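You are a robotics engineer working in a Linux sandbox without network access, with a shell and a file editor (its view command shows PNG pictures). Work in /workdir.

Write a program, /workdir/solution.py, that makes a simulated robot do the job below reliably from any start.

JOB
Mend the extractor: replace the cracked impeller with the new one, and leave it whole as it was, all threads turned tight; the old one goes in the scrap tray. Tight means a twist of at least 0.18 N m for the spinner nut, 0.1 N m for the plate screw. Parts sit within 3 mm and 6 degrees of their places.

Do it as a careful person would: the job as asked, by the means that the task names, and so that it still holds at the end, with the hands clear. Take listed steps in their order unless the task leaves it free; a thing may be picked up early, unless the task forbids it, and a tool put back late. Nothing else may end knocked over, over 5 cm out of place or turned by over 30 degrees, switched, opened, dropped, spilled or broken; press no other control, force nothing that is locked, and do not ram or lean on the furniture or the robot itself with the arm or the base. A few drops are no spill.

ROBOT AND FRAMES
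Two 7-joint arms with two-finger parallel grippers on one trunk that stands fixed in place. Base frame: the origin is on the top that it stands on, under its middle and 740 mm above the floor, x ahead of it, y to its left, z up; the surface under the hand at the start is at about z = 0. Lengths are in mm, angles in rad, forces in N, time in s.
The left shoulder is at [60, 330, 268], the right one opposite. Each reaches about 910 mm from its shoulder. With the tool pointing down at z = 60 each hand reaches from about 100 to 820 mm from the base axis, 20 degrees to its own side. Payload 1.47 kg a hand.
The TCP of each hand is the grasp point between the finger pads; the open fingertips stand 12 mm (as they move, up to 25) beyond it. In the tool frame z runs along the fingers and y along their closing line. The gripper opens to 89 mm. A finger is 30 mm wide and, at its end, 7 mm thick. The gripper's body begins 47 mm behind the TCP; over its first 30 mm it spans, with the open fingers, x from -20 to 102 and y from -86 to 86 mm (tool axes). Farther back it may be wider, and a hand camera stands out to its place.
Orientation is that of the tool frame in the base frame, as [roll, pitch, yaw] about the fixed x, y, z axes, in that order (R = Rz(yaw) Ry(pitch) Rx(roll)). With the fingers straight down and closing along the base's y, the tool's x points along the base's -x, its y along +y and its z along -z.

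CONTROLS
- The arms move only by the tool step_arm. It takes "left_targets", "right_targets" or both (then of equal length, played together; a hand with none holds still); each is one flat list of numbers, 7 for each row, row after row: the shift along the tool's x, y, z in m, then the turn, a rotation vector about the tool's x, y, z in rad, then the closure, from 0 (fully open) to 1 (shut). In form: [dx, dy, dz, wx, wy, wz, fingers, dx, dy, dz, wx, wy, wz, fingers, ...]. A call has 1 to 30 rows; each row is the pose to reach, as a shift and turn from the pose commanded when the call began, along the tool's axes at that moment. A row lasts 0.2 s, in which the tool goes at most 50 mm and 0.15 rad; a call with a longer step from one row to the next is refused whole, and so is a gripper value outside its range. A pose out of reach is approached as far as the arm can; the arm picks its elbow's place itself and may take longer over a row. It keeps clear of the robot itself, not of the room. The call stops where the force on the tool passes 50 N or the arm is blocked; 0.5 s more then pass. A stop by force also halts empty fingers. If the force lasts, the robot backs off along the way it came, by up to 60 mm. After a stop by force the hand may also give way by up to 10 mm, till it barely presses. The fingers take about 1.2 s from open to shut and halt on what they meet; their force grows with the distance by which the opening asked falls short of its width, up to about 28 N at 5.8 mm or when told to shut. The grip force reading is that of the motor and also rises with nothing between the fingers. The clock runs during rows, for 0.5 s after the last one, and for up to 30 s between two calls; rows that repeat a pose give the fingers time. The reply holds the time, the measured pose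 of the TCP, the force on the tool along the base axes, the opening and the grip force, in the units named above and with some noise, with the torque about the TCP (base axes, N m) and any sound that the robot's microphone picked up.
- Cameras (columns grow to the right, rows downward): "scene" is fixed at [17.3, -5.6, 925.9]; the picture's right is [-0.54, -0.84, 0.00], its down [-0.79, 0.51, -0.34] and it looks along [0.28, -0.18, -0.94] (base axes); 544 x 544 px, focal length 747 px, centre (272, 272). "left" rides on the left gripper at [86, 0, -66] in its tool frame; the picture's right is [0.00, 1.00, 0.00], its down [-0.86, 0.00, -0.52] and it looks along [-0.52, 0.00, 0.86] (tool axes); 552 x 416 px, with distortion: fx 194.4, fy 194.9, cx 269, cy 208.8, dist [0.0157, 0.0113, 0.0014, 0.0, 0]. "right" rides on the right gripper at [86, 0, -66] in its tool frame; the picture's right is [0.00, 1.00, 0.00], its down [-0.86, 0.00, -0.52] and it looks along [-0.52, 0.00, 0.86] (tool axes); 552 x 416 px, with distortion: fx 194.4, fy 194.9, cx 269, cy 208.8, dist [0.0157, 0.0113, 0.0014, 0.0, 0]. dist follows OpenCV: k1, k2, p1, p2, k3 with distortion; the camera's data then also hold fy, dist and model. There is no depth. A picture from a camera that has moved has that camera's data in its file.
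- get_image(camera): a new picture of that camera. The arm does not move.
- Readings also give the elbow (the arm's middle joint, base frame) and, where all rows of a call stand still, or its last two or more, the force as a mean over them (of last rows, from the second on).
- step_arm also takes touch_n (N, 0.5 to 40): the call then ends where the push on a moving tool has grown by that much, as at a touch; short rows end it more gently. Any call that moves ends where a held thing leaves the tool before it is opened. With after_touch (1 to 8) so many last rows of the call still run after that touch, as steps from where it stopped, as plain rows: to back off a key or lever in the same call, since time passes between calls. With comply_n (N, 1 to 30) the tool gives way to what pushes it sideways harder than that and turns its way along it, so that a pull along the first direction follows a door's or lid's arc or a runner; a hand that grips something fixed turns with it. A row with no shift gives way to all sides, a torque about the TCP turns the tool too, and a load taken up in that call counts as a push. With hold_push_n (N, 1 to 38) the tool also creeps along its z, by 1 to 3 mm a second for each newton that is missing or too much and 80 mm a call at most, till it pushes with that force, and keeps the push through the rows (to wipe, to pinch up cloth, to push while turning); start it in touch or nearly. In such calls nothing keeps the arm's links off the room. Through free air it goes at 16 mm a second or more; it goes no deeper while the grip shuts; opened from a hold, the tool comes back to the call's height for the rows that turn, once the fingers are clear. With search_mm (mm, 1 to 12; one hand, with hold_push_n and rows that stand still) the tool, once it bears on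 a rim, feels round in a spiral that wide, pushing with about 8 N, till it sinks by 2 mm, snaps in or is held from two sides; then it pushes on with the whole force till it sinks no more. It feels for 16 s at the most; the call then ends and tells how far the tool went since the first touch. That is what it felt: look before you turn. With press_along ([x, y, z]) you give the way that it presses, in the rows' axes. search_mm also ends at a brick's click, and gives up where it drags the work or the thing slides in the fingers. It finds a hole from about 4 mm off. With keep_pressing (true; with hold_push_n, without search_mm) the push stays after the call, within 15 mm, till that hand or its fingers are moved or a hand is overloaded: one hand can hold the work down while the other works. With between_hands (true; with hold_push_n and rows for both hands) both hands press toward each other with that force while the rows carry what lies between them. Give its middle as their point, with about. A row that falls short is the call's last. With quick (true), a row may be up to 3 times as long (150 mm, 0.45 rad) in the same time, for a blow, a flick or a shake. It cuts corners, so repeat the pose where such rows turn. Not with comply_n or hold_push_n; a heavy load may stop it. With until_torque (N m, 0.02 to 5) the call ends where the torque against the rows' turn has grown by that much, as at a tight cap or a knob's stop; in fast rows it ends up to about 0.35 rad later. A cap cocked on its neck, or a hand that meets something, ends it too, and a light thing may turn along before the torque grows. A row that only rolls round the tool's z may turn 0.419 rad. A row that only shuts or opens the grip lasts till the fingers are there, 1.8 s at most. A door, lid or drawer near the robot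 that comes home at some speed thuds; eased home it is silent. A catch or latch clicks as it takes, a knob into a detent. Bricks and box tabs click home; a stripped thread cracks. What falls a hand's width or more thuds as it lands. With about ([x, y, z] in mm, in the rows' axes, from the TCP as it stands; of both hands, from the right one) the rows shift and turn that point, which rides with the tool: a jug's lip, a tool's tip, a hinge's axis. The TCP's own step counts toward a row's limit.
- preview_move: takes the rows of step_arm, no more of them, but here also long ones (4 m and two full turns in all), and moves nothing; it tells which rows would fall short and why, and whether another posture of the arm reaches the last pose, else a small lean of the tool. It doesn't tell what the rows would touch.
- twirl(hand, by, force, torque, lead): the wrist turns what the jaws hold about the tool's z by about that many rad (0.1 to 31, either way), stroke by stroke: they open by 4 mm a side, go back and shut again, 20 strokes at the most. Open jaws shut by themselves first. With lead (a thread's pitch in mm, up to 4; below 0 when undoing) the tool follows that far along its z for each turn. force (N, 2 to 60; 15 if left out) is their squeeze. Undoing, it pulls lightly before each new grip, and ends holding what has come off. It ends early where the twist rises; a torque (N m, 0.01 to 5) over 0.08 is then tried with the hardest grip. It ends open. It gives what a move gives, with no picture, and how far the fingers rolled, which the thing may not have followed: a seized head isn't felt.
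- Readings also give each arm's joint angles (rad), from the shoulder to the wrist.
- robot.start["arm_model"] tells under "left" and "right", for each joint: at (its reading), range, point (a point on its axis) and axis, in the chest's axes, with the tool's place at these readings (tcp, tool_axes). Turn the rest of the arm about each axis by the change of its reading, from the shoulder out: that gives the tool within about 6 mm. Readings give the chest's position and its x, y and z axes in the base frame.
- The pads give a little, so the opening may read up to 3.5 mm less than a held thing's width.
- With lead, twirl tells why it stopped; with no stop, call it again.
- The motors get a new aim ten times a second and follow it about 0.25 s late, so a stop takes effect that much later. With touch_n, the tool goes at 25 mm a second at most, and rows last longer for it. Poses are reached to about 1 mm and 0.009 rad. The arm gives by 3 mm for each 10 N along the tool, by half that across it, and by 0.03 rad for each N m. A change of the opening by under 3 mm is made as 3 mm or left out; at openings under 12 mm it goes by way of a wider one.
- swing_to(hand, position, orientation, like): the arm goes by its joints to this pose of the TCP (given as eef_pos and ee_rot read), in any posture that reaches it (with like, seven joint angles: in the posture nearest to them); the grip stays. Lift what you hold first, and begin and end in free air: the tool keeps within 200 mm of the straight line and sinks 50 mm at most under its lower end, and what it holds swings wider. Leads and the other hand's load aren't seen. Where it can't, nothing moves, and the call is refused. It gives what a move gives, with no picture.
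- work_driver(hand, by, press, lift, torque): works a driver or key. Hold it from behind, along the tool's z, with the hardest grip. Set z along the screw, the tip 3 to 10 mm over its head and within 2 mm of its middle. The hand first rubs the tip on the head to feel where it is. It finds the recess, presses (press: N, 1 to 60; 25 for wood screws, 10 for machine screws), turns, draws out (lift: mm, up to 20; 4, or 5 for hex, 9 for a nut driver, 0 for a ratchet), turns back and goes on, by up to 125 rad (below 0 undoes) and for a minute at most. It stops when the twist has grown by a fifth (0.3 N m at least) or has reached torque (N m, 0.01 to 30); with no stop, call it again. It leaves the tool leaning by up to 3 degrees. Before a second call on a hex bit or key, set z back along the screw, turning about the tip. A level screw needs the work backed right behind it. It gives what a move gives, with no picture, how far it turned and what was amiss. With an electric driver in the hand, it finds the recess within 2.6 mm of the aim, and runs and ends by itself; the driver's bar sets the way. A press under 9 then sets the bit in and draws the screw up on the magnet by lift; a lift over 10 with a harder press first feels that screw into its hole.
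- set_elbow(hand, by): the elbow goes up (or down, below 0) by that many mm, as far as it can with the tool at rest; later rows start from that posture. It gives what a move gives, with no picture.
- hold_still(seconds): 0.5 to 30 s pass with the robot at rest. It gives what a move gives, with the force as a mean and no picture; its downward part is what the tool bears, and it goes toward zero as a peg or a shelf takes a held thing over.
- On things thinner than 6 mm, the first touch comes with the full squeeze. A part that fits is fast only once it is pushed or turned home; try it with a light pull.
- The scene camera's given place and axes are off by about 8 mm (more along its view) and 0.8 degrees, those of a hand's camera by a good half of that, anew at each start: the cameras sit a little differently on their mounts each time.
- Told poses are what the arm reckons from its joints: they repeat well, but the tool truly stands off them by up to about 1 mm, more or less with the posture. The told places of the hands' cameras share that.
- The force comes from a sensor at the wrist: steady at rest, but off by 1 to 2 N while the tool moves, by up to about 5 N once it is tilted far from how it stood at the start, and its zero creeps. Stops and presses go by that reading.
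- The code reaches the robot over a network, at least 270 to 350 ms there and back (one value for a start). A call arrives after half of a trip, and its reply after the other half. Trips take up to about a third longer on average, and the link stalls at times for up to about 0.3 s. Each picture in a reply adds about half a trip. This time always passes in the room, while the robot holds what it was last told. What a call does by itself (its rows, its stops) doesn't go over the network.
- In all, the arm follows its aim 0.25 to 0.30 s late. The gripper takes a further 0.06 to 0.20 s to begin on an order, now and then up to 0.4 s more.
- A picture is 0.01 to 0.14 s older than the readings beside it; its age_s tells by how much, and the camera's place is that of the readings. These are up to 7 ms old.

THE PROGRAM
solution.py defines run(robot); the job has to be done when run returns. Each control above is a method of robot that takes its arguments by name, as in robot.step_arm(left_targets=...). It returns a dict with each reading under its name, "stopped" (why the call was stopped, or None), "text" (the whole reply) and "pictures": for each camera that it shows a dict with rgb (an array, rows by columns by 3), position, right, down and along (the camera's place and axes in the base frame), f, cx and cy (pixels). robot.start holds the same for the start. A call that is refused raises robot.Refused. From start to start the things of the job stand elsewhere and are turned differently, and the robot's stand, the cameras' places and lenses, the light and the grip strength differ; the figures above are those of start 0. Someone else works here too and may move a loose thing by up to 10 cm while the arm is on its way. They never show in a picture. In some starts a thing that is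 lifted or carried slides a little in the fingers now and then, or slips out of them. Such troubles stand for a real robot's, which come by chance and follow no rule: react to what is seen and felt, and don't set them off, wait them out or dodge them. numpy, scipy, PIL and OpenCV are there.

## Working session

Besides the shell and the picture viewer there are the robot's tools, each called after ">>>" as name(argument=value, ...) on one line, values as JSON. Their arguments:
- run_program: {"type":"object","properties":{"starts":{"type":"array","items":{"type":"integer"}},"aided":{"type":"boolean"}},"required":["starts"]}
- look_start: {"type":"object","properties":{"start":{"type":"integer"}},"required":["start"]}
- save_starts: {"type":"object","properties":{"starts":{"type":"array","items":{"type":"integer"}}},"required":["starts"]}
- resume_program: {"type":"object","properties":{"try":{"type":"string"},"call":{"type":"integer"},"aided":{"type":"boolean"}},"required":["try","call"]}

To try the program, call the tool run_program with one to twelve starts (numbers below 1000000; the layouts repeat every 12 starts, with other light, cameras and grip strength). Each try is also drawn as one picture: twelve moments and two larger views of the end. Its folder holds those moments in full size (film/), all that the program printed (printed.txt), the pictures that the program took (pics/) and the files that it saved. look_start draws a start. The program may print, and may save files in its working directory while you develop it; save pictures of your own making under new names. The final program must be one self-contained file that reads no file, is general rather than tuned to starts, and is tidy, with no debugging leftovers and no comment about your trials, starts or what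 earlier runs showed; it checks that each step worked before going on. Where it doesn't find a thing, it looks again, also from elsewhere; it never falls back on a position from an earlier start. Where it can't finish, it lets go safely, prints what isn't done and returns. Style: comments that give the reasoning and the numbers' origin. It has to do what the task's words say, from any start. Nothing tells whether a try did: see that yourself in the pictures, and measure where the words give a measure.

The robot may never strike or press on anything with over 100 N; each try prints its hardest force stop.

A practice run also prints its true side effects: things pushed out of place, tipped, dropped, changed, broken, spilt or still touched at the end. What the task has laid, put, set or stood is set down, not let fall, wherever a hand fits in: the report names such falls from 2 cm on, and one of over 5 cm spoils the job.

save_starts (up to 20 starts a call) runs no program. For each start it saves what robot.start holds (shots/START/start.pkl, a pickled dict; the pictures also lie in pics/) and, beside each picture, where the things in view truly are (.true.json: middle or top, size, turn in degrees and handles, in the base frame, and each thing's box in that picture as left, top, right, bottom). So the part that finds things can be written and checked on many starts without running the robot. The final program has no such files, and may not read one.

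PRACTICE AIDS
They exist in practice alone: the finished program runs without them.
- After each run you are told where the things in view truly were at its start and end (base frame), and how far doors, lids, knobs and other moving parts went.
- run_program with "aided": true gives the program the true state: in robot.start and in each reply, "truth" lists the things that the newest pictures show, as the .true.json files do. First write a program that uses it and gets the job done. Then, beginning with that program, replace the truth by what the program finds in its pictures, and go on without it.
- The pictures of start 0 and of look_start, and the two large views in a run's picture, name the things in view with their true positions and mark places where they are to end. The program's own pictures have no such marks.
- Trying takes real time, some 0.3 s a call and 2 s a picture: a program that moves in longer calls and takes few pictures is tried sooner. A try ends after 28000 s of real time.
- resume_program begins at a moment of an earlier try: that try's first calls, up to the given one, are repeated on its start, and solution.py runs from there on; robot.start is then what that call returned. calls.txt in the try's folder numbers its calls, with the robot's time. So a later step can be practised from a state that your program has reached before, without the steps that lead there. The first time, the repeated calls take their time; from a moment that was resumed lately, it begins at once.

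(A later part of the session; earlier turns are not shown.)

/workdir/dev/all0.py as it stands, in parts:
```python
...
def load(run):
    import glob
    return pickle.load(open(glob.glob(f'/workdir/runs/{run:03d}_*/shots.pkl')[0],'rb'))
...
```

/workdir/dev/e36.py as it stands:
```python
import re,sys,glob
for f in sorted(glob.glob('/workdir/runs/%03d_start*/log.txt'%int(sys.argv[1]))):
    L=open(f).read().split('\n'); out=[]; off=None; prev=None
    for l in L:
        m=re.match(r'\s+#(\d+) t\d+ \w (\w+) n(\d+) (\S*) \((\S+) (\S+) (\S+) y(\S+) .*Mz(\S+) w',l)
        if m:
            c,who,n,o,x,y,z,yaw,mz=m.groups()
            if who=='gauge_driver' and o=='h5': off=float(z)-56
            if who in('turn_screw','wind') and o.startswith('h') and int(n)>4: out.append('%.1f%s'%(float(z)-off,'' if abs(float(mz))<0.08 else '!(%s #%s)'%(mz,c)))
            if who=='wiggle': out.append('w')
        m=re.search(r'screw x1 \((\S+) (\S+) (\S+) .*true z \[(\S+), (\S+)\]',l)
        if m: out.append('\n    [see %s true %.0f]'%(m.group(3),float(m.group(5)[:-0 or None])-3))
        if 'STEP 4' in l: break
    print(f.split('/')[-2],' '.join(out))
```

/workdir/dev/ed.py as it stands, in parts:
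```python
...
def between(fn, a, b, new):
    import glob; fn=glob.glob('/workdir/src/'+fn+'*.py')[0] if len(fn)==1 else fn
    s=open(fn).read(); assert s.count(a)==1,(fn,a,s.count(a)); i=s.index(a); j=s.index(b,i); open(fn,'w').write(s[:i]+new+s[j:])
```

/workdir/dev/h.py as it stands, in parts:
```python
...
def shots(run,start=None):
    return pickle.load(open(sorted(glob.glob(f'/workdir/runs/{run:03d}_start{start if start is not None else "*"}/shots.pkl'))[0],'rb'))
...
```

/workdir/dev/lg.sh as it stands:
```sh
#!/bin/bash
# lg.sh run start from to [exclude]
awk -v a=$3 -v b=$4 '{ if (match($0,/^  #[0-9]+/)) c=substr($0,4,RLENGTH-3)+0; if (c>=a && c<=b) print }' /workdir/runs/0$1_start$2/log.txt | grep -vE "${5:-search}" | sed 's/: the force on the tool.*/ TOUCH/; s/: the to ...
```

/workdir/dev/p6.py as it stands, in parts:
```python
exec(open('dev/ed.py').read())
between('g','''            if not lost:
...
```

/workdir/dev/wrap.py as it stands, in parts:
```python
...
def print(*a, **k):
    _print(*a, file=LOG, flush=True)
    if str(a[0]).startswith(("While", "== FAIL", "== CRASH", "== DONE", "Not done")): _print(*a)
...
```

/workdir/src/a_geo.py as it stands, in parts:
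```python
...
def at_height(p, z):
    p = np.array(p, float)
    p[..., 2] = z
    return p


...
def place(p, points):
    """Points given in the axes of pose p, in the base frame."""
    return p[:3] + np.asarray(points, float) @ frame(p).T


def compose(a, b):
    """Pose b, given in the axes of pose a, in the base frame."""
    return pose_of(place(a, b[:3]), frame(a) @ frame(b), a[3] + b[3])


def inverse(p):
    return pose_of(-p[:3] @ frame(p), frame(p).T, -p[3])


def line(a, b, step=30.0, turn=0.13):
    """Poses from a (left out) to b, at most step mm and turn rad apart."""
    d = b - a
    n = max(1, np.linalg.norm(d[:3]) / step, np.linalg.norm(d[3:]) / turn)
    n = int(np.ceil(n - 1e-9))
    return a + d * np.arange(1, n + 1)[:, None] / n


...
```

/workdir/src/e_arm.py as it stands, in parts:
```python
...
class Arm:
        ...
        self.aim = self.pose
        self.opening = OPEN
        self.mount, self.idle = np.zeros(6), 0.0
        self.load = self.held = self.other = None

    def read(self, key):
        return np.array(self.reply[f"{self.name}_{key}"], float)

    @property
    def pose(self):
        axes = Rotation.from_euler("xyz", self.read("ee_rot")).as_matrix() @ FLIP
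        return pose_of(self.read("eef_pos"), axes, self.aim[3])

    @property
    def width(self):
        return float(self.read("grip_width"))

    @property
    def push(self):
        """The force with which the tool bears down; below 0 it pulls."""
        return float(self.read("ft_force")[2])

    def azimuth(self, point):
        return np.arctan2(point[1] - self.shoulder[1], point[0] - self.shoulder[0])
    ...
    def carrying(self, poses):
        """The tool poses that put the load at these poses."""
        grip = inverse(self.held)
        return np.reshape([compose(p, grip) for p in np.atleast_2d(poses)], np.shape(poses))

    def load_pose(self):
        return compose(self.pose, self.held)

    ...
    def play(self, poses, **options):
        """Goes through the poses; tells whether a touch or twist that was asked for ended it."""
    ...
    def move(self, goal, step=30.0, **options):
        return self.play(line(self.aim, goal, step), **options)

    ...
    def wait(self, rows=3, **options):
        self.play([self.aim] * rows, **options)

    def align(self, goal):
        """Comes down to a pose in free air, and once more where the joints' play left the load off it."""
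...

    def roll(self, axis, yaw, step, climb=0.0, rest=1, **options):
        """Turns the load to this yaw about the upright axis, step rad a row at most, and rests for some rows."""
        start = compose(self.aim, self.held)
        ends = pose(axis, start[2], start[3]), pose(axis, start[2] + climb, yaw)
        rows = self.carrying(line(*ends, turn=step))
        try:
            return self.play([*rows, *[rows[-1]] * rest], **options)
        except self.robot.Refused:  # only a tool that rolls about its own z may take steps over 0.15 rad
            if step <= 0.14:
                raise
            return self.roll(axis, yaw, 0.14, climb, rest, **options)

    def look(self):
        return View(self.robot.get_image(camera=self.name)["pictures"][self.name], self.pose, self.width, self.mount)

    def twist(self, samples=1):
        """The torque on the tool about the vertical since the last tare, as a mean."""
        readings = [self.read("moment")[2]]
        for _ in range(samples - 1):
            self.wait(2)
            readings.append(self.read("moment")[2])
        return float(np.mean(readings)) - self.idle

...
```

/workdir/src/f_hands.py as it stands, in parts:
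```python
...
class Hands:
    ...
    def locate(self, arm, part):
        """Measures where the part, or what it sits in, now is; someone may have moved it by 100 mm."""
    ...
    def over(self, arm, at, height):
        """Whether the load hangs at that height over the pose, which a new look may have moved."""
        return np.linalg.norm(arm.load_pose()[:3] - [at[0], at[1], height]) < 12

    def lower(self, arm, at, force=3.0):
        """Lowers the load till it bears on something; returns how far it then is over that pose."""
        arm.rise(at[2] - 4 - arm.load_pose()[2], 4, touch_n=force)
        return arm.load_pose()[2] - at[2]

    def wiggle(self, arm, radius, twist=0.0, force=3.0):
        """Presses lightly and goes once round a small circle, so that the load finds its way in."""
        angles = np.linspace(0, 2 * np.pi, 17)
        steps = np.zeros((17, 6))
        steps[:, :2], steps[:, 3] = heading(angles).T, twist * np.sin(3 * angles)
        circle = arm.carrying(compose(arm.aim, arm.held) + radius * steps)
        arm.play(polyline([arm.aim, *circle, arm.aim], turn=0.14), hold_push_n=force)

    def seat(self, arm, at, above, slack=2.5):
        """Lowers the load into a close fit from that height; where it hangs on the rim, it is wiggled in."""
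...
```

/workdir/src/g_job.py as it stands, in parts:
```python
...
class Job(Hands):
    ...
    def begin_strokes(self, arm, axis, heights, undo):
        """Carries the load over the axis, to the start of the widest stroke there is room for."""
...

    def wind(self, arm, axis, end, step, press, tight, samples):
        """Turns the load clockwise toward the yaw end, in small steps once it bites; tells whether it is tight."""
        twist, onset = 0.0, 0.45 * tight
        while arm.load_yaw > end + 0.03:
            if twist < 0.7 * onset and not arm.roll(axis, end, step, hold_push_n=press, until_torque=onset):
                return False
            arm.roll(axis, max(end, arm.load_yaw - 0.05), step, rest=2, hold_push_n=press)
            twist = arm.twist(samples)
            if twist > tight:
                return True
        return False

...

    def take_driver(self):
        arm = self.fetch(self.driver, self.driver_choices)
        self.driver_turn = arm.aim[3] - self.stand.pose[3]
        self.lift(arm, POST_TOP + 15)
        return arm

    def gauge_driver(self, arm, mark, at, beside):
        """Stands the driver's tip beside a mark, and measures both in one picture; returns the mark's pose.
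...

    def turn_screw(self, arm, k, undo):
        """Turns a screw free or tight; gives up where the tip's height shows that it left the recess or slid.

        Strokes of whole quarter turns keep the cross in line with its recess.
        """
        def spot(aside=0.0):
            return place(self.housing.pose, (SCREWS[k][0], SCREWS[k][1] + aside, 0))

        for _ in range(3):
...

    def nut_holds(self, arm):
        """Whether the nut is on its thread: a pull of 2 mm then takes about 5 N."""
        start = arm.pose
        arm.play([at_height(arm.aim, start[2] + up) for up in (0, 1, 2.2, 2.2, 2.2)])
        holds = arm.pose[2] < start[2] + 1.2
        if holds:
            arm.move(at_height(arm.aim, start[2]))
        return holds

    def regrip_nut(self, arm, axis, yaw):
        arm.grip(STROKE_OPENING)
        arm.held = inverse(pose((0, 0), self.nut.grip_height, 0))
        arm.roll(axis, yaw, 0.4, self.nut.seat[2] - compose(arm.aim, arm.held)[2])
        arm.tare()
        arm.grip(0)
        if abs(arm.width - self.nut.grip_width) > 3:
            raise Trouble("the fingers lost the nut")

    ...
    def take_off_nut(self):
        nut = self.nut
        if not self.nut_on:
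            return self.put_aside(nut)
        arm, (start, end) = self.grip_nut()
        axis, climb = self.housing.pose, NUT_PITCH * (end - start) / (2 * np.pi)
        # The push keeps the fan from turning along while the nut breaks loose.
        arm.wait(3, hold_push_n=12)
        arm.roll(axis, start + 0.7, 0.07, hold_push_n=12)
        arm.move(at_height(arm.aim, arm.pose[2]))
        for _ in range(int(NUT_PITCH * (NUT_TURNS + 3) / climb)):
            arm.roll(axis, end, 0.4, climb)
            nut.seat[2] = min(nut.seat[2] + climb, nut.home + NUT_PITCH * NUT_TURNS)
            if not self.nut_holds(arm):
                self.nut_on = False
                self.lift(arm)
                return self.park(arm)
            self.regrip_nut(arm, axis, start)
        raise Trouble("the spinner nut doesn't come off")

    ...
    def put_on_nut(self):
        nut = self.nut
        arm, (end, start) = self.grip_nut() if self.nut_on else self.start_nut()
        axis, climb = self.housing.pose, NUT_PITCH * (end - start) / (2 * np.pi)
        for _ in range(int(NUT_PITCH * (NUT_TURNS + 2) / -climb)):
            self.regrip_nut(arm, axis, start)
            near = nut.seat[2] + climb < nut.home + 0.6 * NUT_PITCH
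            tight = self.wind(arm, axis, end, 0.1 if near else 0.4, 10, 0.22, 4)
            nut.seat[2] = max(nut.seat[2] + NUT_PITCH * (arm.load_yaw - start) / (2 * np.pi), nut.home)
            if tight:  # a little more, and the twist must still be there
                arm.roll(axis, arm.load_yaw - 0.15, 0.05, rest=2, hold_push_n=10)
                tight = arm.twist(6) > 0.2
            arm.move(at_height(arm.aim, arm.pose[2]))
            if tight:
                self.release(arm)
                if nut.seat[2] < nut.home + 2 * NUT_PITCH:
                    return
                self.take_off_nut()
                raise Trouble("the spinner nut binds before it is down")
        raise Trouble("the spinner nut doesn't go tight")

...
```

```bash
cd /workdir; python3 dev/e36.py 39 2>&1 | cut -c1-250 | head -70
```

```text
039_start72 
    [see 57.0 true 57] 57.2 57.8 58.7 59.2 59.9 60.5 61.3 62.0 62.1 61.9 
    [see 56.8 true 57] 57.2 58.1 58.7 59.5 60.2 60.9 61.7 62.5 62.5
039_start73 
    [see 56.8 true 57] 56.5 57.4 58.0 58.4 59.3 60.0 60.7 61.4 61.6 61.7 
    [see 56.8 true 57] 56.6 57.2 58.1 58.7 59.3 w 59.9 60.4 61.2 61.4 w 62.3 
    [see 61.8 true 65] 
    [see 61.7 true 65] 
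    [see 61.7 true 65] 54.1 54.1 
    [see 57.0 true 66]
039_start74 
    [see 57.0 true 57] 57.2 57.5 57.6 58.1 58.3 58.8 59.1 59.7 59.9 60.3 60.4 60.9 61.2 61.9 62.0 62.5 62.6 62.6 
    [see 56.9 true 57] 57.9 57.3 57.3 58.0 58.1 58.8 59.0 59.2 59.6 60.0 60.3 61.0 61.0 61.6 62.7 62.1 62.5 62.5
039_start75 
    [see 56.9 true 57] 57.9 57.3 57.3 57.8 57.6 58.4 58.2 58.6 58.5 59.3 w 59.1 59.6 59.7 60.1 59.9 60.5 60.6 61.1 61.1 61.5 61.4 61.9 61.7 62.6 62.5 62.6 62.4 62.6 
    [see 57.0 true 57] 57.8 57.7 57.3 58.5 58.1 59.1 59.1 60.3 58.6 56.5 
    [see 60.3 true 60] 60.1 61.2 60.9 62.0 61.7 62.6 62.3 63.0 62.6 63.0
039_start76 
    [see 56.9 true 57] 57.4 58.2 59.0 59.9 60.4 61.0 61.7 62.6 62.9 
    [see 57.0 true 57] 57.1 58.0 58.8 59.3 60.0 60.9 61.4 62.0 62.3
039_start77 
039_start78 
    [see 56.9 true 57] 57.5 58.3 59.0 w 59.8 60.5 61.0 61.7 62.5 62.4 
    [see 56.9 true 57] 57.2 w 58.2 58.6 w 59.4 60.1 60.9 61.3 w 62.1 62.2 62.4
039_start79 
    [see 57.0 true 57] 57.7 58.2 58.9 59.7 60.3 61.2 61.7 62.8 62.7 
    [see 57.0 true 57] 57.7 58.4 59.2 59.8 55.3 
    [see 59.8 true 60] 61.1 62.0 62.6 59.6 
    [see 62.5 true 63] 62.8 62.8 62.7
039_start80 
    [see 56.9 true 57] 57.4 58.0 58.9 59.5 60.1 60.9 61.8 62.1 62.8 
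    [see 56.8 true 57] 57.2 58.1 58.6 59.2 60.1 60.9 61.5 62.3 62.5
039_start81 
    [see 57.0 true 57] 57.5 58.0 58.8 59.4 60.1 60.8 61.4 62.3 62.1 
    [see 56.8 true 57] 57.9 55.6 
    [see 57.8 true 58] 59.2 59.8 60.6 59.2 
    [see 60.6 true 61] 62.2 60.9 
    [see 62.1 true 63] 60.1 60.2 59.9 60.0 60.0 60.0 60.1 59.9 60.2 59.9 59.8 59.9 
    [see 60.0 true 63] w 63.0 
    [see 62.2 true 63] w 62.6 62.8 
    [see 62.9 true 63] 62.7 
    [see 62.5 true 14] 
    [see 62.5 true 14]
039_start82 
    [see 56.9 true 57] 57.6 57.0 57.1 57.7 56.6 53.9 
    [see 57.6 true 58] 58.2 58.4 58.5 59.0 59.1 59.2 58.3 57.4 
    [see 59.1 true 60] 59.4 59.9 59.9 60.4 60.4 60.7 60.9 61.4 59.2 59.5 
    [see 61.3 true 62] 62.1 62.7 63.0 w 63.2 63.0 
    [see 56.8 true 57] 57.4 58.0 58.9 59.5 60.3 61.0 61.5 62.4 62.6
039_start83 
    [see 57.0 true 57] 57.3 57.7 58.3 58.7 59.2 57.2 
    [see 59.1 true 60] 60.1 60.5 60.9 61.5 61.9 62.3 62.7 62.5 62.8 
    [see 56.9 true 57] 57.3 58.1 58.9 59.5 60.2 60.9 61.8 62.6 60.2 
    [see 62.6 true 63] 62.7 
    [see 62.7 true 63] 62.9 62.9 
    [see 62.7 true 63] 63.1 
    [see 63.0 true 63] 62.8 
    [see 62.9 true 63] 62.6 
    [see 62.8 true 63] 62.7 
    [see 62.6 true 63] 63.1 63.0 63.0
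```

```bash
cd /workdir; grep -E "^== STEP" runs/039_start76/log.txt | tail -8;  grep -E "^== STEP" runs/039_start80/log.txt | tail -8; python3 - <<'P'
import pickle
S=pickle.load(open('runs/039_start80/shots.pkl','rb'))
for t in S[25]['truth']: print(t)
P
```

```text
== STEP 3 taking off the plate at call 211 cpu 20
== STEP 4 taking off the spinner nut at call 229 cpu 22
== STEP 5 putting the cracked impeller in the tray at call 300 cpu 23
== STEP 6 putting in the new impeller at call 318 cpu 23
== STEP 7 tightening the spinner nut at call 336 cpu 24
== STEP 8 putting on the plate at call 485 cpu 25
== STEP 9 tightening the plate screws at call 508 cpu 26
== STEP 10 snapping on the grille at call 881 cpu 30
== STEP 5 putting the cracked impeller in the tray at call 298 cpu 22
== STEP 6 putting in the new impeller at call 315 cpu 22
== STEP 7 tightening the spinner nut at call 334 cpu 23
== STEP 8 putting on the plate at call 676 cpu 25
== STEP 9 tightening the plate screws at call 697 cpu 25
== STEP 10 snapping on the grille at call 1112 cpu 29
== STEP 11 sliding the fan back at call 1136 cpu 31
== STEP 12 taking the hands clear at call 1136 cpu 31
{'name': 'fan housing', 'centre': [204.0, -123.0, 31.0], 'size': [160.0, 194.0, 62.0], 'yaw': -45.0, 'tilt': 0, 'foot_top_z': [0.0, 62.0]}
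{'name': 'new impeller', 'centre': [289.0, 82.0, 17.0], 'size': [88.0, 88.0, 34.0], 'yaw': 147.0, 'tilt': 0, 'foot_top_z': [0.0, 34.0]}
{'name': 'inlet plate', 'centre': [192.0, -136.0, 59.0], 'size': [151.0, 151.0, 15.0], 'yaw': -45.0, 'tilt': 0, 'foot_top_z': [52.0, 67.0]}
{'name': 'spinner nut', 'centre': [192.0, -136.0, 52.0], 'size': [28.0, 28.0, 20.0], 'yaw': -45.0, 'tilt': 0, 'foot_top_z': [42.0, 62.0]}
{'name': 'plate screw', 'centre': [149.0, -92.0, 57.0], 'size': [11.0, 11.0, 18.0], 'yaw': -158.0, 'tilt': 0, 'foot_top_z': [48.0, 66.0]}
{'name': 'plate screw', 'centre': [235.0, -179.0, 57.0], 'size': [11.0, 11.0, 18.0], 'yaw': 177.0, 'tilt': 0, 'foot_top_z': [48.0, 66.0]}
{'name': 'fan grille', 'centre': [140.0, 140.0, 16.0], 'size': [160.0, 160.0, 32.0], 'yaw': -99.0, 'tilt': 0, 'foot_top_z': [0.0, 32.0]}
{'name': 'cracked impeller', 'centre': [192.0, -136.0, 29.0], 'size': [88.0, 88.0, 34.0], 'yaw': -45.0, 'tilt': 0, 'foot_top_z': [12.0, 46.0]}
{'name': 'scrap tray', 'top': [233.0, -438.0, 4.0], 'size': [144.0, 124.0], 'yaw': -102.0}
{'name': 'cross screwdriver', 'centre': [55.0, -506.0, 187.0], 'size': [204.0, 34.0, 31.0], 'yaw': -82.0, 'tilt': 86, 'foot_top_z': [84.0, 290.0], 'handles': [[55.0, -502.0, 244.0]]}
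{'name': 'screwdriver stand', 'centre': [23.0, -541.0, 43.0], 'size': [110.0, 95.0, 85.0], 'yaw': -80.0, 'tilt': 0, 'foot_top_z': [0.0, 85.0]}
{'name': 'scrap tray', 'centre': [233.0, -438.0, 15.0], 'size': [150.0, 130.0, 30.0], 'yaw': -102.0, 'tilt': 0, 'foot_top_z': [0.0, 30.0]}
```

```bash
cd /workdir; dev/lg.sh 39 83 240 266 "search|travel|screws" ; echo; dev/lg.sh 39 73 200 222 "search|travel"
```

```text
#240 t496 r lower n6 t3 (192.8 -127.8 220.7 y-81.3 l1.3,-8.2) F[-0.3 -0.1 -0.1] Mz-0.01 w31.5 row 6 TOUCH
#241 t497 r gauge_driver n4 h5 (193.1 -127.1 220.8 y-81.3 l1.4,-8.1) F[-1.1 -1.5 6. ] Mz-0.02 w31.5 
#243 t499 r gauge_driver n3 (192.3 -127.9 233.4 y-81.3 l1.4,-8.3) F[-0.3 -0.4 -0.9] Mz-0.02 w31.5 
fit[28] driver x1 (192.7 -126.5 56.0 y-81.3 l0.2,-0.5) share 0.86 moved 0.9 err [0.1 4.56] dyaw 6.7 true z [56.0, 261.0] tilt 87
fit[28] screw x1 (210.5 -125.0 62.6 y0.0 l0.0,0.0) share 1.00 moved 0.2 err [0.54 1.05] dyaw 0.0 true z [48.0, 66.0] tilt 0
#244 t501 r align n4 (210.5 -123.9 233.3 y-81.2 l1.0,-7.6) F[-0.3 -0.5 -0.8] Mz-0.01 w31.5 
#245 t503 r align n3 (209.7 -124.6 233.5 y-81.8 l1.0,-7.6) F[-0.2 -0.5 -0.9] Mz-0.02 w31.5 
#246 t504 r align n3 (209.6 -124.0 233.6 y-81.3 l1.1,-7.5) F[-0.3 -0.3 -0.8] Mz-0.01 w31.5 
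#247 t506 r lower n3 t3 (209.9 -124.0 228.7 y-81.3 l1.0,-7.4) F[-0.3 -0.7 -0.6] Mz-0.01 w31.5 row 3 TOUCH
#248 t507 r turn_screw n2 h7 (210.3 -123.5 228.6 y-81.2 l1.2,-7.2) F[-1.8 -2. 7.5] Mz-0.02 w31.5 
#249 t509 r turn_screw n13 h7,u0.2 (209.7 -125.1 227.5 y-9.2 l7.4,-1.4) F[ 1. 0.7 -0.5] Mz0.00 w31.5 row 5 TORQ
#250 t511 r turn_screw n4 (209.3 -125.7 233.5 y-9.3 l7.8,-1.1) F[-0.2 -0.2 -1.2] Mz0.00 w31.5 
#251 t513 r turn_screw n5 (209.5 -125.5 243.3 y-9.3 l7.8,-1.2) F[-0.1 -0.3 -0.6] Mz-0.02 w31.5 
fit[29] stand x1 (97.4 -517.6 0.0 y-81.7 l0.0,0.0) share 0.92 moved 0.2 err [-0.63 0.45] dyaw 0.3 true z [0.0, 85.0] tilt 0
fit[29] stand x1 (97.4 -517.6 0.0 y-81.7 l0.0,0.0) share 0.92 moved 0.2 err [-0.63 0.45] dyaw 0.3 true z [0.0, 85.0] tilt 0
fit[30] driver x1 (118.9 -480.9 99.5 y-81.6 l0.0,0.9) share 0.89 moved 1.9 err [-1.01 5.69] dyaw 6.4 true z [101.0, 307.0] tilt 86
fit[30] driver x1 (119.0 -482.2 103.3 y-81.7 l0.1,0.1) share 0.84 moved 6.9 err [-0.81 3.01] dyaw 6.3 true z [101.0, 307.0] tilt 86
fit[30] driver x1 (119.1 -482.5 98.3 y-81.6 l-0.2,2.1) share 0.89 moved 5.3 err [-1.23 6.3 ] dyaw 6.4 true z [101.0, 307.0] tilt 86
#256 t521 r gauge_driver n1 (130.2 -481.2 267.2 y-82.0 l1.4,-7.8) F[-0.3 -0.2 -0.7] Mz-0.02 w31.5 
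#257 t523 r lower n7 t3 (129.2 -480.7 249.5 y-82.1 l1.3,-8.0) F[-0.2 -0.1 0.5] Mz-0.01 w31.5 row 7 TOUCH
#258 t525 r gauge_driver n4 h5 (129.3 -481.0 249.5 y-82.1 l1.3,-8.1) F[-0.4 0.5 4.1] Mz-0.01 w31.5 
#260 t527 r gauge_driver n3 (129.5 -480.9 263.5 y-82.1 l1.3,-8.0) F[ 0. -0.5 -1.5] Mz-0.02 w31.5 
fit[31] driver x1 (128.6 -480.1 85.0 y-82.1 l0.3,-0.7) share 0.86 moved 0.3 err [-0.89 3.74] dyaw 7.9 true z [85.0, 290.0] tilt 87
fit[31] bore x1 (119.8 -481.1 84.9 y-81.7 l0.0,0.0) share 1.00 moved 0.3 
#261 t529 r align n3 (119.3 -480.2 252.5 y-81.7 l1.5,-7.4) F[-0.1 -0.3 -1. ] Mz-0.01 w31.5 
#262 t530 r align n3 (120.4 -479.6 253.8 y-81.7 l1.4,-7.3) F[-0.1 -0.3 -1.1] Mz-0.01 w31.5 
#263 t532 r lower n6 t3 (120.8 -479.8 230.3 y-81.7 l1.5,-7.4) F[ 0. 0.1 -0.9] Mz-0.01 w31.5 
#264 t536 r lower n15 t10 (121.0 -480.5 176.4 y-81.7 l1.5,-7.5) F[-0.4 0.7 6.9] Mz-0.01 w31.5 
#265 t538 r grip n1 (121.0 -480.3 176.3 y-81.7 l1.5,-7.4) F[-0.2 -0.3 0. ] Mz-0.01 w54.7 
#266 t540 r release n5 (120.7 -479.7 238.9 y-81.6 l1.5,-7.4) F[-0.1 -0.2 0. ] Mz-0.02 w54.7 
== STEP 3 taking off the plate at call 266 cpu 22

#200 t433 r turn_screw n13 (110.6 -116.0 240.1 y-58.5 l3.8,-6.2) F[-0.2 0.2 -1. ] Mz0.03 w31.6 
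#201 t434 r lower n3 t3 (110.6 -116.3 237.5 y-58.6 l3.8,-6.1) F[-0.1 -0.1 0.5] Mz0.02 w31.6 row 3 TOUCH
#202 t435 r turn_screw n2 h7 (110.4 -115.3 237.6 y-58.5 l3.6,-5.9) F[-0.3 -1.3 6.6] Mz0.02 w31.6 
#203 t442 r wiggle n26 h4 (110.0 -115.5 236.6 y-58.9 l4.3,-6.2) F[-1.5 0.4 3.4] Mz-0.01 w31.6 
#204 t443 r turn_screw n13 h7,u0.2 (109.9 -117.0 236.6 y-54.7 l4.3,-6.0) F[-0.3 0.6 1.4] Mz0.02 w31.6 row 2 TORQ
#205 t444 r turn_screw n4 (110.2 -115.7 242.2 y-54.9 l4.4,-6.1) F[-0.4 0.1 -0.9] Mz0.02 w31.6 
#206 t446 r turn_screw n5 (109.8 -115.7 251.8 y-54.9 l4.4,-5.3) F[-0.5 0. -0.9] Mz0.01 w31.6 
screws [([112.0, -118.0, 57.0], [48.0, 66.0], 0)]
fit[23] stand x1 (111.1 -500.0 0.0 y-84.4 l0.0,0.0) share 1.00 moved 0.6 err [0.13 2.97] dyaw 0.6 true z [0.0, 85.0] tilt 0
fit[23] stand x1 (111.1 -500.0 0.0 y-84.4 l0.0,0.0) share 1.00 moved 0.6 err [0.13 2.97] dyaw 0.6 true z [0.0, 85.0] tilt 0
screws [([112.0, -118.0, 57.0], [48.0, 66.0], 0)]
fit[24] driver x1 (134.6 -463.5 98.5 y-84.3 l-0.0,0.8) share 0.91 moved 1.5 err [-1.52 6.87] dyaw 6.7 true z [101.0, 307.0] tilt 87
fit[24] driver x1 (134.5 -462.5 99.4 y-84.3 l0.1,0.0) share 0.91 moved 4.6 err [-1.38 6.56] dyaw 6.7 true z [101.0, 307.0] tilt 87
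fit[24] driver x1 (134.6 -464.5 97.7 y-84.3 l-0.1,1.5) share 0.91 moved 5.7 err [-1.64 7.2 ] dyaw 6.7 true z [101.0, 307.0] tilt 87
#211 t455 r gauge_driver n1 (145.8 -462.6 275.3 y-84.6 l0.8,-7.6) F[-0.4 0. -0.9] Mz0.01 w31.6 
#212 t457 r lower n7 t3 (145.9 -462.5 257.9 y-84.6 l0.8,-7.6) F[-0.3 0.1 0.7] Mz0.02 w31.6 row 7 TOUCH
#213 t459 r gauge_driver n4 h5 (146.0 -462.8 257.9 y-84.6 l0.8,-7.7) F[-0.2 0.5 3.1] Mz0.02 w31.6 
screws [([112.0, -118.0, 57.0], [48.0, 66.0], 0)]
#215 t461 r gauge_driver n3 (145.7 -462.6 272.7 y-84.6 l0.8,-7.6) F[-0.3 0.2 -0.7] Mz0.00 w31.6 
fit[25] driver x1 (145.3 -462.3 85.0 y-84.1 l0.1,-1.7) share 0.89 moved 0.6 err [-0.52 4.64] dyaw 9.9 true z [85.0, 290.0] tilt 88
fit[25] bore x1 (135.4 -465.4 84.6 y-84.1 l0.0,0.0) share 1.00 moved 1.0 
#216 t463 r align n3 (135.8 -460.1 261.4 y-84.6 l0.7,-6.0) F[-0.3 0.4 -0.9] Mz0.03 w31.6 
#217 t464 r align n3 (136.1 -461.5 261.6 y-84.6 l0.7,-6.0) F[-0.8 0.1 -0.7] Mz0.00 w31.6 
#218 t466 r align n3 (135.1 -460.4 261.7 y-84.6 l0.7,-6.0) F[-0.5 0.1 -0.9] Mz0.00 w31.6 
#219 t468 r lower n6 t3 (135.6 -460.5 239.1 y-84.6 l0.7,-6.0) F[-0.4 0. -0.7] Mz0.02 w31.6 
#220 t472 r lower n15 t10 (135.6 -461.0 184.7 y-84.7 l0.7,-6.3) F[-0.5 1.5 7.4] Mz0.01 w31.6 
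#221 t474 r grip n1 (135.6 -461.0 184.7 y-84.7 l0.7,-6.3) F[-0.1 0.1 0.1] Mz0.02 w54.9 
#222 t476 r release n5 (135.7 -460.7 247.1 y-84.7 l0.7,-6.3) F[-0.4 0. 0. ] Mz0.01 w54.9 
== STEP 3 taking off the plate at call 222 cpu 20
```

```bash
cd /workdir; dev/lg.sh 39 83 222 240 "search|travel" ; python3 - <<'P'
import pickle
for s in (83,):
  S=pickle.load(open(f'runs/039_start{s}/shots.pkl','rb'))
  for k,p in enumerate(S):
    if p['step'] in (2,3):
      print(k,p['call'],p['who'][-2:], [(t['centre'],t['yaw'],t['tilt']) for t in p['truth'] if t['name'] in('plate screw','fan housing')])
P
```

```text
#222 t454 r turn_screw n5 (210.7 -126.0 235.5 y188.4 l-7.9,-1.5) F[ 0. -0.3 -0.9] Mz0.00 w31.5 
#223 t458 r turn_screw n13 (210.3 -125.5 235.1 y-81.4 l1.2,-7.9) F[-0.1 -0.1 -1. ] Mz-0.01 w31.5 
#224 t460 r lower n3 t3 (210.6 -125.1 231.3 y-81.2 l1.3,-7.7) F[-0.4 -0.8 -1. ] Mz-0.01 w31.5 row 3 TOUCH
#225 t461 r turn_screw n2 h7 (210.9 -124.7 230.8 y-81.2 l1.4,-7.6) F[-1.5 -1.9 8.1] Mz-0.02 w31.5 
#226 t465 r turn_screw n13 h7,u0.2 (211.4 -125.3 231.6 y188.6 l-7.8,-1.1) F[-0.5 -2.3 6.6] Mz-0.01 w31.5 
#227 t467 r turn_screw n4 (211.0 -125.2 235.4 y188.6 l-7.8,-1.6) F[-0.3 -0.4 -1.2] Mz0.00 w31.5 
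#228 t470 r turn_screw n13 (210.9 -125.6 235.5 y-81.4 l1.2,-7.9) F[-0.1 -0.4 -0.9] Mz-0.01 w31.5 
#229 t472 r lower n2 t3 (210.7 -124.5 230.2 y-81.2 l1.5,-8.1) F[-0.5 -0.4 -1.1] Mz-0.01 w31.5 row 2 TOUCH
#230 t473 r turn_screw n2 h7 (211.3 -124.5 229.2 y-81.2 l1.7,-8.0) F[-2.3 -1.1 7.5] Mz-0.02 w31.5 
#231 t477 r turn_screw n13 h7,u0.2 (211.1 -124.8 229.2 y188.6 l-8.5,-1.2) F[ 0. -1.3 4.7] Mz0.01 w31.5 
#232 t479 r turn_screw n5 (210.9 -125.5 235.1 y188.6 l-7.7,-1.3) F[-0.4 -0.5 -1.3] Mz0.01 w31.5 
#233 t481 r turn_screw n6 (211.0 -125.8 245.1 y188.6 l-7.7,-1.3) F[-0.4 -0.1 -1.1] Mz0.00 w31.5 
screws [([210.0, -126.0, 57.0], [48.0, 66.0], 0), ([217.0, -248.0, 57.0], [48.0, 66.0], 0)]
fit[26] housing x1 (214.0 -185.9 0.0 y273.1 l0.0,0.0) share 1.00 moved 0.3 err [-0.07 1. ] dyaw 0.1 true z [0.0, 62.0] tilt 0
fit[26] housing x1 (214.0 -185.9 0.0 y273.1 l0.0,0.0) share 1.00 moved 0.3 err [-0.07 1. ] dyaw 0.1 true z [0.0, 62.0] tilt 0
screws [([210.0, -126.0, 57.0], [48.0, 66.0], 0), ([217.0, -248.0, 57.0], [48.0, 66.0], 0)]
fit[27] driver x1 (212.0 -125.3 77.7 y-81.4 l-0.5,1.6) share 0.84 moved 0.3 err [0.07 7.49] dyaw -0.4 true z [81.0, 287.0] tilt 87
fit[27] driver x1 (211.8 -123.8 78.9 y-81.3 l-0.3,0.4) share 0.89 moved 4.6 err [0.23 7.02] dyaw -0.3 true z [81.0, 287.0] tilt 87
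fit[27] driver x1 (212.8 -131.0 77.0 y-81.3 l-0.3,0.1) share 0.00 moved 0.0 err [ 1.25 -0.87] dyaw -0.3 true z [81.0, 287.0] tilt 87
#239 t493 r gauge_driver n1 (192.6 -127.8 236.5 y-81.3 l1.4,-8.3) F[-0.1 -0.4 -1.1] Mz-0.01 w31.5 
#240 t496 r lower n6 t3 (192.8 -127.8 220.7 y-81.3 l1.3,-8.2) F[-0.3 -0.1 -0.1] Mz-0.01 w31.5 row 6 TOUCH
16 75 ['outlooks', 'look'] [([231.0, -186.0, 31.0], -87.0, 0), ([211.0, -127.0, 51.0], -87.0, 0), ([218.0, -248.0, 51.0], -87.0, 0)]
17 84 ['outlooks', 'look'] [([231.0, -186.0, 31.0], -87.0, 0), ([211.0, -127.0, 51.0], -87.0, 0), ([218.0, -248.0, 51.0], -87.0, 0)]
18 85 ['gauge_driver', 'check_load'] [([231.0, -186.0, 31.0], -87.0, 0), ([211.0, -127.0, 51.0], -87.0, 0), ([218.0, -248.0, 51.0], -87.0, 0)]
19 89 ['turn_screw', 'gauge_driver'] [([231.0, -186.0, 31.0], -87.0, 0), ([211.0, -127.0, 51.0], -87.0, 0), ([218.0, -248.0, 51.0], -87.0, 0)]
20 125 ['outlooks', 'look'] [([231.0, -186.0, 31.0], -87.0, 0), ([211.0, -126.0, 51.0], -87.0, 0), ([217.0, -248.0, 54.0], -156.0, 0)]
21 126 ['gauge_driver', 'check_load'] [([231.0, -186.0, 31.0], -87.0, 0), ([211.0, -126.0, 51.0], -87.0, 0), ([217.0, -248.0, 54.0], -156.0, 0)]
22 130 ['turn_screw', 'gauge_driver'] [([231.0, -186.0, 31.0], -87.0, 0), ([211.0, -126.0, 51.0], -87.0, 0), ([217.0, -248.0, 54.0], -156.0, 0)]
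23 181 ['outlooks', 'look'] [([231.0, -186.0, 31.0], -87.0, 0), ([211.0, -126.0, 51.0], -87.0, 0), ([217.0, -248.0, 57.0], 29.0, 0)]
24 182 ['gauge_driver', 'check_load'] [([231.0, -186.0, 31.0], -87.0, 0), ([211.0, -126.0, 51.0], -87.0, 0), ([217.0, -248.0, 57.0], 29.0, 0)]
25 186 ['turn_screw', 'gauge_driver'] [([231.0, -186.0, 31.0], -87.0, 0), ([211.0, -126.0, 51.0], -87.0, 0), ([217.0, -248.0, 57.0], 29.0, 0)]
26 237 ['outlooks', 'look'] [([231.0, -186.0, 31.0], -87.0, 0), ([210.0, -126.0, 57.0], 160.0, 0), ([217.0, -248.0, 57.0], 29.0, 0)]
27 238 ['gauge_driver', 'check_load'] [([231.0, -186.0, 31.0], -87.0, 0), ([210.0, -126.0, 57.0], 160.0, 0), ([217.0, -248.0, 57.0], 29.0, 0)]
28 242 ['turn_screw', 'gauge_driver'] [([231.0, -186.0, 31.0], -87.0, 0), ([210.0, -126.0, 57.0], 160.0, 0), ([217.0, -248.0, 57.0], 29.0, 0)]
29 254 ['outlooks', 'look'] [([248.0, -176.0, 31.0], -69.0, 0), ([210.0, -125.0, 57.0], 173.0, 0), ([254.0, -239.0, 57.0], 47.0, 0)]
30 255 ['gauge_driver', 'check_load'] [([248.0, -176.0, 31.0], -69.0, 0), ([210.0, -125.0, 57.0], 173.0, 0), ([254.0, -239.0, 57.0], 47.0, 0)]
31 259 ['stow_driver', 'gauge_driver'] [([248.0, -176.0, 31.0], -69.0, 0), ([210.0, -125.0, 57.0], 173.0, 0), ([254.0, -239.0, 57.0], 47.0, 0)]
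32 271 ['outlooks', 'look'] [([248.0, -176.0, 31.0], -69.0, 0), ([210.0, -125.0, 57.0], 173.0, 0), ([254.0, -239.0, 57.0], 47.0, 0)]
33 274 ['outlooks', 'look'] [([248.0, -176.0, 31.0], -69.0, 0), ([210.0, -125.0, 57.0], 173.0, 0), ([254.0, -239.0, 57.0], 47.0, 0)]
34 289 ['outlooks', 'look'] [([248.0, -174.0, 31.0], -70.0, 0), ([211.0, -123.0, 57.0], 173.0, 0), ([253.0, -237.0, 57.0], 47.0, 0)]
35 299 ['outlooks', 'look'] [([248.0, -174.0, 31.0], -70.0, 0), ([211.0, -123.0, 57.0], 173.0, 0), ([253.0, -237.0, 57.0], 47.0, 0)]
36 300 ['gauge_driver', 'check_load'] [([248.0, -174.0, 31.0], -70.0, 0), ([211.0, -123.0, 57.0], 173.0, 0), ([253.0, -237.0, 57.0], 47.0, 0)]
37 304 ['turn_screw', 'gauge_driver'] [([248.0, -174.0, 31.0], -70.0, 0), ([211.0, -123.0, 57.0], 173.0, 0), ([253.0, -237.0, 57.0], 47.0, 0)]
38 322 ['outlooks', 'look'] [([248.0, -174.0, 31.0], -70.0, 0), ([211.0, -123.0, 57.0], 173.0, 0), ([253.0, -238.0, 57.0], 161.0, 0)]
39 323 ['gauge_driver', 'check_load'] [([248.0, -174.0, 31.0], -70.0, 0), ([211.0, -123.0, 57.0], 173.0, 0), ([253.0, -238.0, 57.0], 161.0, 0)]
40 327 ['turn_screw', 'gauge_driver'] [([248.0, -174.0, 31.0], -70.0, 0), ([211.0, -123.0, 57.0], 173.0, 0), ([253.0, -238.0, 57.0], 161.0, 0)]
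41 339 ['outlooks', 'look'] [([264.0, -156.0, 31.0], -49.0, 0), ([211.0, -121.0, 57.0], -170.0, 0), ([291.0, -213.0, 57.0], -177.0, 0)]
42 340 ['gauge_driver', 'check_load'] [([264.0, -156.0, 31.0], -49.0, 0), ([211.0, -121.0, 57.0], -170.0, 0), ([291.0, -213.0, 57.0], -177.0, 0)]
43 344 ['stow_driver', 'gauge_driver'] [([264.0, -156.0, 31.0], -49.0, 0), ([211.0, -121.0, 57.0], -170.0, 0), ([291.0, -213.0, 57.0], -177.0, 0)]
44 354 ['outlooks', 'look'] [([264.0, -156.0, 31.0], -49.0, 0), ([211.0, -121.0, 57.0], -170.0, 0), ([291.0, -213.0, 57.0], -177.0, 0)]
45 357 ['outlooks', 'look'] [([264.0, -156.0, 31.0], -49.0, 0), ([211.0, -121.0, 57.0], -170.0, 0), ([291.0, -213.0, 57.0], -177.0, 0)]
46 374 ['outlooks', 'look'] [([264.0, -156.0, 31.0], -49.0, 0), ([211.0, -121.0, 57.0], -170.0, 0), ([290.0, -214.0, 57.0], -180.0, 0)]
47 384 ['outlooks', 'look'] [([264.0, -156.0, 31.0], -49.0, 0), ([211.0, -121.0, 57.0], -170.0, 0), ([290.0, -214.0, 57.0], -180.0, 0)]
48 385 ['gauge_driver', 'check_load'] [([264.0, -156.0, 31.0], -49.0, 0), ([211.0, -121.0, 57.0], -170.0, 0), ([290.0, -214.0, 57.0], -180.0, 0)]
49 389 ['turn_screw', 'gauge_driver'] [([264.0, -156.0, 31.0], -49.0, 0), ([211.0, -121.0, 57.0], -170.0, 0), ([290.0, -214.0, 57.0], -180.0, 0)]
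50 401 ['outlooks', 'look'] [([246.0, -169.0, 31.0], -28.0, 0), ([185.0, -155.0, 57.0], -149.0, 0), ([292.0, -213.0, 57.0], -165.0, 0)]
51 404 ['outlooks', 'look'] [([246.0, -169.0, 31.0], -28.0, 0), ([185.0, -155.0, 57.0], -149.0, 0), ([292.0, -213.0, 57.0], -165.0, 0)]
52 405 ['gauge_driver', 'check_load'] [([246.0, -169.0, 31.0], -28.0, 0), ([185.0, -155.0, 57.0], -149.0, 0), ([292.0, -213.0, 57.0], -165.0, 0)]
53 409 ['turn_screw', 'gauge_driver'] [([246.0, -169.0, 31.0], -28.0, 0), ([185.0, -155.0, 57.0], -149.0, 0), ([292.0, -213.0, 57.0], -165.0, 0)]
54 419 ['outlooks', 'look'] [([247.0, -142.0, 31.0], -4.0, 0), ([185.0, -156.0, 57.0], -127.0, 0), ([307.0, -163.0, 57.0], -141.0, 0)]
55 420 ['gauge_driver', 'check_load'] [([247.0, -142.0, 31.0], -4.0, 0), ([185.0, -156.0, 57.0], -127.0, 0), ([307.0, -163.0, 57.0], -141.0, 0)]
56 424 ['stow_driver', 'gauge_driver'] [([247.0, -142.0, 31.0], -4.0, 0), ([185.0, -156.0, 57.0], -127.0, 0), ([307.0, -163.0, 57.0], -141.0, 0)]
57 434 ['outlooks', 'look'] [([247.0, -142.0, 31.0], -4.0, 0), ([185.0, -156.0, 57.0], -127.0, 0), ([307.0, -163.0, 57.0], -141.0, 0)]
58 437 ['outlooks', 'look'] [([247.0, -142.0, 31.0], -4.0, 0), ([185.0, -156.0, 57.0], -127.0, 0), ([307.0, -163.0, 57.0], -141.0, 0)]
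59 452 ['outlooks', 'look'] [([246.0, -143.0, 31.0], -4.0, 0), ([184.0, -157.0, 57.0], -127.0, 0), ([306.0, -164.0, 57.0], -141.0, 0)]
60 460 ['outlooks', 'look'] [([246.0, -143.0, 31.0], -4.0, 0), ([184.0, -157.0, 57.0], -127.0, 0), ([306.0, -164.0, 57.0], -141.0, 0)]
61 461 ['gauge_driver', 'check_load'] [([246.0, -143.0, 31.0], -4.0, 0), ([184.0, -157.0, 57.0], -127.0, 0), ([306.0, -164.0, 57.0], -141.0, 0)]
62 465 ['turn_screw', 'gauge_driver'] [([246.0, -143.0, 31.0], -4.0, 0), ([184.0, -157.0, 57.0], -127.0, 0), ([306.0, -164.0, 57.0], -141.0, 0)]
63 477 ['outlooks', 'look'] [([245.0, -161.0, 31.0], 14.0, 0), ([190.0, -192.0, 57.0], -110.0, 0), ([308.0, -163.0, 57.0], -120.0, 0)]
64 480 ['outlooks', 'look'] [([245.0, -161.0, 31.0], 14.0, 0), ([190.0, -192.0, 57.0], -110.0, 0), ([308.0, -163.0, 57.0], -120.0, 0)]
65 481 ['gauge_driver', 'check_load'] [([245.0, -161.0, 31.0], 14.0, 0), ([190.0, -192.0, 57.0], -110.0, 0), ([308.0, -163.0, 57.0], -120.0, 0)]
66 485 ['turn_screw', 'gauge_driver'] [([245.0, -161.0, 31.0], 14.0, 0), ([190.0, -192.0, 57.0], -110.0, 0), ([308.0, -163.0, 57.0], -120.0, 0)]
67 507 ['outlooks', 'look'] [([245.0, -161.0, 31.0], 14.0, 0), ([189.0, -192.0, 57.0], 43.0, 0), ([308.0, -163.0, 57.0], -120.0, 0)]
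68 508 ['gauge_driver', 'check_load'] [([245.0, -161.0, 31.0], 14.0, 0), ([189.0, -192.0, 57.0], 43.0, 0), ([308.0, -163.0, 57.0], -120.0, 0)]
69 512 ['stow_driver', 'gauge_driver'] [([245.0, -161.0, 31.0], 14.0, 0), ([189.0, -192.0, 57.0], 43.0, 0), ([308.0, -163.0, 57.0], -120.0, 0)]
70 522 ['outlooks', 'look'] [([245.0, -161.0, 31.0], 14.0, 0), ([189.0, -192.0, 57.0], 43.0, 0), ([308.0, -163.0, 57.0], -120.0, 0)]
```

```bash
cd /workdir; cp -r src dev/src_039; cat dev/ed.py; python3 - <<'P'
exec(open('dev/ed.py').read())
between('e','    def roll(self','    def look(self','''    def roll(self, yaw, step, climb=0.0, rest=1, **options):
        """Turns the load to this yaw about the vertical through it, step rad a row at most, and rests for some rows.

        Nothing else changes on the way, or until_torque would take a side load for a twist.
        """
        start = compose(self.aim, self.held)
        axis = pose(start, start[2], 0)
        tool = compose(inverse(axis), self.aim)
        rows = [compose(turn, tool) for turn in line(axis, pose(axis, axis[2] + climb, yaw - start[3]), turn=step)]
        try:
            return self.play(rows + rows[-1:] * rest, **options)
        except self.robot.Refused:  # only a tool that rolls about its own z may take steps over 0.15 rad
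            if step <= 0.14:
                raise
            return self.roll(yaw, 0.14, climb, rest, **options)

''')
between('g','    def wind(self','    def take_driver(self','''    def tighten(self, arm, end, step, press, torque):
        """Turns the load clockwise toward the yaw end; tells whether the twist reached that torque twice in a row.

        Only a twist that is felt on the move counts: at rest the fan creeps round and takes it off.
        """
        def bites(yaw, step):
            return arm.roll(yaw, step, hold_push_n=press, until_torque=max(torque - arm.twist, torque / 2))

        while arm.load_yaw > end + 0.03 and bites(end, step):
            arm.wait(2, hold_push_n=press)
            if bites(arm.load_yaw - 0.4, 0.05):
                return True
        return False

''')
between('e','    def twist(self','\0','') if False else None
s=open('src/e_arm.py').read()
i=s.index('    def twist(self')
s=s[:i]+'''    @property
    def twist(self):
        """The torque on the tool about the vertical since the last tare."""
        return self.read("moment")[2] - self.idle

    def tare(self):
        self.idle += self.twist
'''
open('src/e_arm.py','w').write(s)
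between('g','    def turn_screw(self','    def nut_holds(self','''    def aim_driver(self, arm, k, undo):
        """Sets the driver's tip over a screw; returns the screw's axis and the yaws at which a stroke starts and ends."""
        def spot(aside=0.0):
            return place(self.housing.pose, (SCREWS[k][0], SCREWS[k][1] + aside, 0))

        for _ in range(3):
            start, end = self.begin_strokes(arm, spot(), (SCREW_IN, CARRY), undo)
            self.locate(arm, self.housing)
            if self.over(arm, spot(), CARRY):
                break
        aside = 18 * np.sign(np.sin(self.housing.pose[3] - start) + 1e-9)  # the shaft mustn't hide the screw
        axis = self.gauge_driver(arm, SCREW_HEAD, pose(spot(), self.levels[k], 0), pose(spot(aside), PLATE_TOP, start))
        arm.align(arm.carrying(pose(axis, SCREW_OUT + SCREW_RECESS + 3, start)))
        return axis, start, end

    def enter_recess(self, arm, axis, level):
        arm.tare()
        self.lower(arm, pose(axis, level, 0))
        arm.wait(2, hold_push_n=7)
        if level + 1.5 < min(arm.load_pose()[2], SCREW_OUT):
            self.wiggle(arm, 1.0, 0.2, 4)

    def leave_recess(self, arm, axis, level):
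        """Slowly, lest the tip take a free screw along."""
        arm.move(arm.carrying(pose(axis, max(arm.load_pose()[2], level) + SCREW_RECESS + 3, arm.load_yaw)), 2)

    def turn_screw(self, arm, k, undo):
        """Turns a screw free or tight; gives up where the tip's height shows that it left the recess or slid.

        Strokes of whole quarter turns keep the cross in line with its recess.
        """
        axis, start, end = self.aim_driver(arm, k, undo)
        turn, done = (end - start) / (2 * np.pi), False
        for stroke in range(int((SCREW_TURNS + 2.5) / abs(turn))):
            level = self.levels[k]
            self.enter_recess(arm, axis, level)
            if undo:  # a screw that is free may jam in its hole, and from 0.3 N m on the fan turns along
                self.tight[k] = False
                bites = arm.roll(end, 0.4, hold_push_n=7, until_torque=0.15 if level > SCREW_IN + 2 else 0.5)
            else:  # fast rows overshoot, so they are kept for where the screw is far from home
                near = level + SCREW_PITCH * turn < SCREW_IN + 1
                bites = self.tighten(arm, end, 0.12 if near else 0.4, 9, 0.16)
            tip = arm.load_pose()[2]
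            lost = stroke > 0 and abs(tip - np.clip(level + SCREW_PITCH * turn, SCREW_IN, SCREW_OUT)) > 1.5
            if not lost:
                self.levels[k] = np.clip(tip, SCREW_IN, SCREW_OUT)
                # The count of turns has to agree with the height, but a free screw rises no further.
                shown, top = (tip - SCREW_IN) / SCREW_PITCH, tip > SCREW_OUT - 1.5
                turns = self.turns[k] + (arm.load_yaw - start) / (2 * np.pi)
                self.turns[k] = np.clip(turns, shown - 0.6, np.inf if top else shown + 0.7)
                self.tight[k] = not undo and bites and tip < SCREW_IN + 1.2
                if undo and bites and top:
                    self.turns[k] = SCREW_TURNS
                done = self.turns[k] >= SCREW_TURNS if undo else self.tight[k]
            self.leave_recess(arm, axis, level)
            if lost or done or bites:
                break
            arm.roll(start, 0.4)
        arm.move(arm.carrying(pose(axis, CARRY, arm.load_yaw)), 2)
        return done

''')
s=open('src/g_job.py').read()
s=s.replace("arm.roll(axis, yaw, 0.4, self.nut.seat[2] - compose(arm.aim, arm.held)[2])","arm.move(arm.carrying(pose(axis, self.nut.seat[2], arm.load_yaw)))\n        arm.roll(yaw, 0.4)").replace("arm.roll(axis, ","arm.roll(")
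open('src/g_job.py','w').write(s)
between('g','            tight = self.wind(','            arm.move(at_height(arm.aim, arm.pose[2]))\n            if tight','''            tight = self.tighten(arm, end, 0.1 if near else 0.4, 10, 0.22)
            nut.seat[2] = max(nut.seat[2] + NUT_PITCH * (arm.load_yaw - start) / (2 * np.pi), nut.home)
''')
P
grep -n "twist\|ease\|wind(" src/*.py
```

```text
def sub(fn, old, new):
    import glob; fn=glob.glob('/workdir/src/'+fn+'*.py')[0] if len(fn)==1 else fn
    s=open(fn).read(); assert s.count(old)==1,(fn,old[:60],s.count(old)); open(fn,'w').write(s.replace(old,new))
def between(fn, a, b, new):
    import glob; fn=glob.glob('/workdir/src/'+fn+'*.py')[0] if len(fn)==1 else fn
    s=open(fn).read(); assert s.count(a)==1,(fn,a,s.count(a)); i=s.index(a); j=s.index(b,i); open(fn,'w').write(s[:i]+new+s[j:])
src/d_room.py:4:EASEL = (210.0, 193.0, 265.0)  # the leaflet's easel: half width, depth, height
src/d_room.py:41:def find_easel(table, seen):
src/d_room.py:42:    """The middle of the easel's front foot, with yaw pointing to its back, and the match's score.
src/d_room.py:136:    twist = np.abs(poses[:, 3] - azimuth)
src/d_room.py:137:    slack = np.min([640 - span, 2 * (span - 150), 600 * (2.66 - rise), 100 * (3.3 - twist), 100 * (2.7 - np.abs(azimuth))], 0)
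src/d_room.py:156:        self.easel = self.table = None
src/d_room.py:161:        """Maps the table's top and the easel, once the parts are known."""
src/d_room.py:162:        self.easel, self.walls = None, (-np.inf, np.inf, np.inf)
src/d_room.py:165:        easel, score = find_easel(self.table, seen & ~hidden)
src/d_room.py:166:        self.easel = easel if score > 0.72 else None
src/d_room.py:191:        if self.easel is not None:
src/d_room.py:193:            flat = points[..., :2] - self.easel[:2]
src/d_room.py:194:            back, aside = flat @ heading(self.easel[3]), flat @ heading(self.easel[3] + QUARTER)
src/e_arm.py:47:        """Of the yaws a full turn apart, the one that twists the wrist least at that point."""
src/e_arm.py:83:        """Goes through the poses; tells whether a touch or twist that was asked for ended it."""
src/e_arm.py:135:        Nothing else changes on the way, or until_torque would take a side load for a twist.
src/e_arm.py:152:    def twist(self):
src/e_arm.py:157:        self.idle += self.twist
src/f_hands.py:205:    def wiggle(self, arm, radius, twist=0.0, force=3.0):
src/f_hands.py:209:        steps[:, :2], steps[:, 3] = heading(angles).T, twist * np.sin(3 * angles)
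src/f_hands.py:216:        twist = 0.014 if arm.load in (self.plate, self.grille) else 0  # 1 mm at their edges
src/f_hands.py:220:            self.wiggle(arm, radius, twist)
src/f_hands.py:224:    def release(self, arm, loose_at=None):
src/f_hands.py:244:                    return self.release(arm, 0)
src/g_job.py:24:            arm.move(at_height(arm.aim, max(arm.aim[2], 330)))  # over the driver and the easel
src/g_job.py:161:            self.release(arm)
src/g_job.py:245:        self.release(arm)
src/g_job.py:277:        """Turns the load clockwise toward the yaw end; tells whether the twist reached that torque twice in a row.
src/g_job.py:279:        Only a twist that is felt on the move counts: at rest the fan creeps round and takes it off.
src/g_job.py:282:            return arm.roll(yaw, step, hold_push_n=press, until_torque=max(torque - arm.twist, torque / 2))
src/g_job.py:335:                return self.release(arm)
src/g_job.py:507:                self.release(arm)
src/g_job.py:527:        self.release(arm)
src/g_job.py:557:        self.release(arm, TRAY_FLOOR)
src/g_job.py:562:        self.release(arm)
src/g_job.py:587:                self.release(arm)
```

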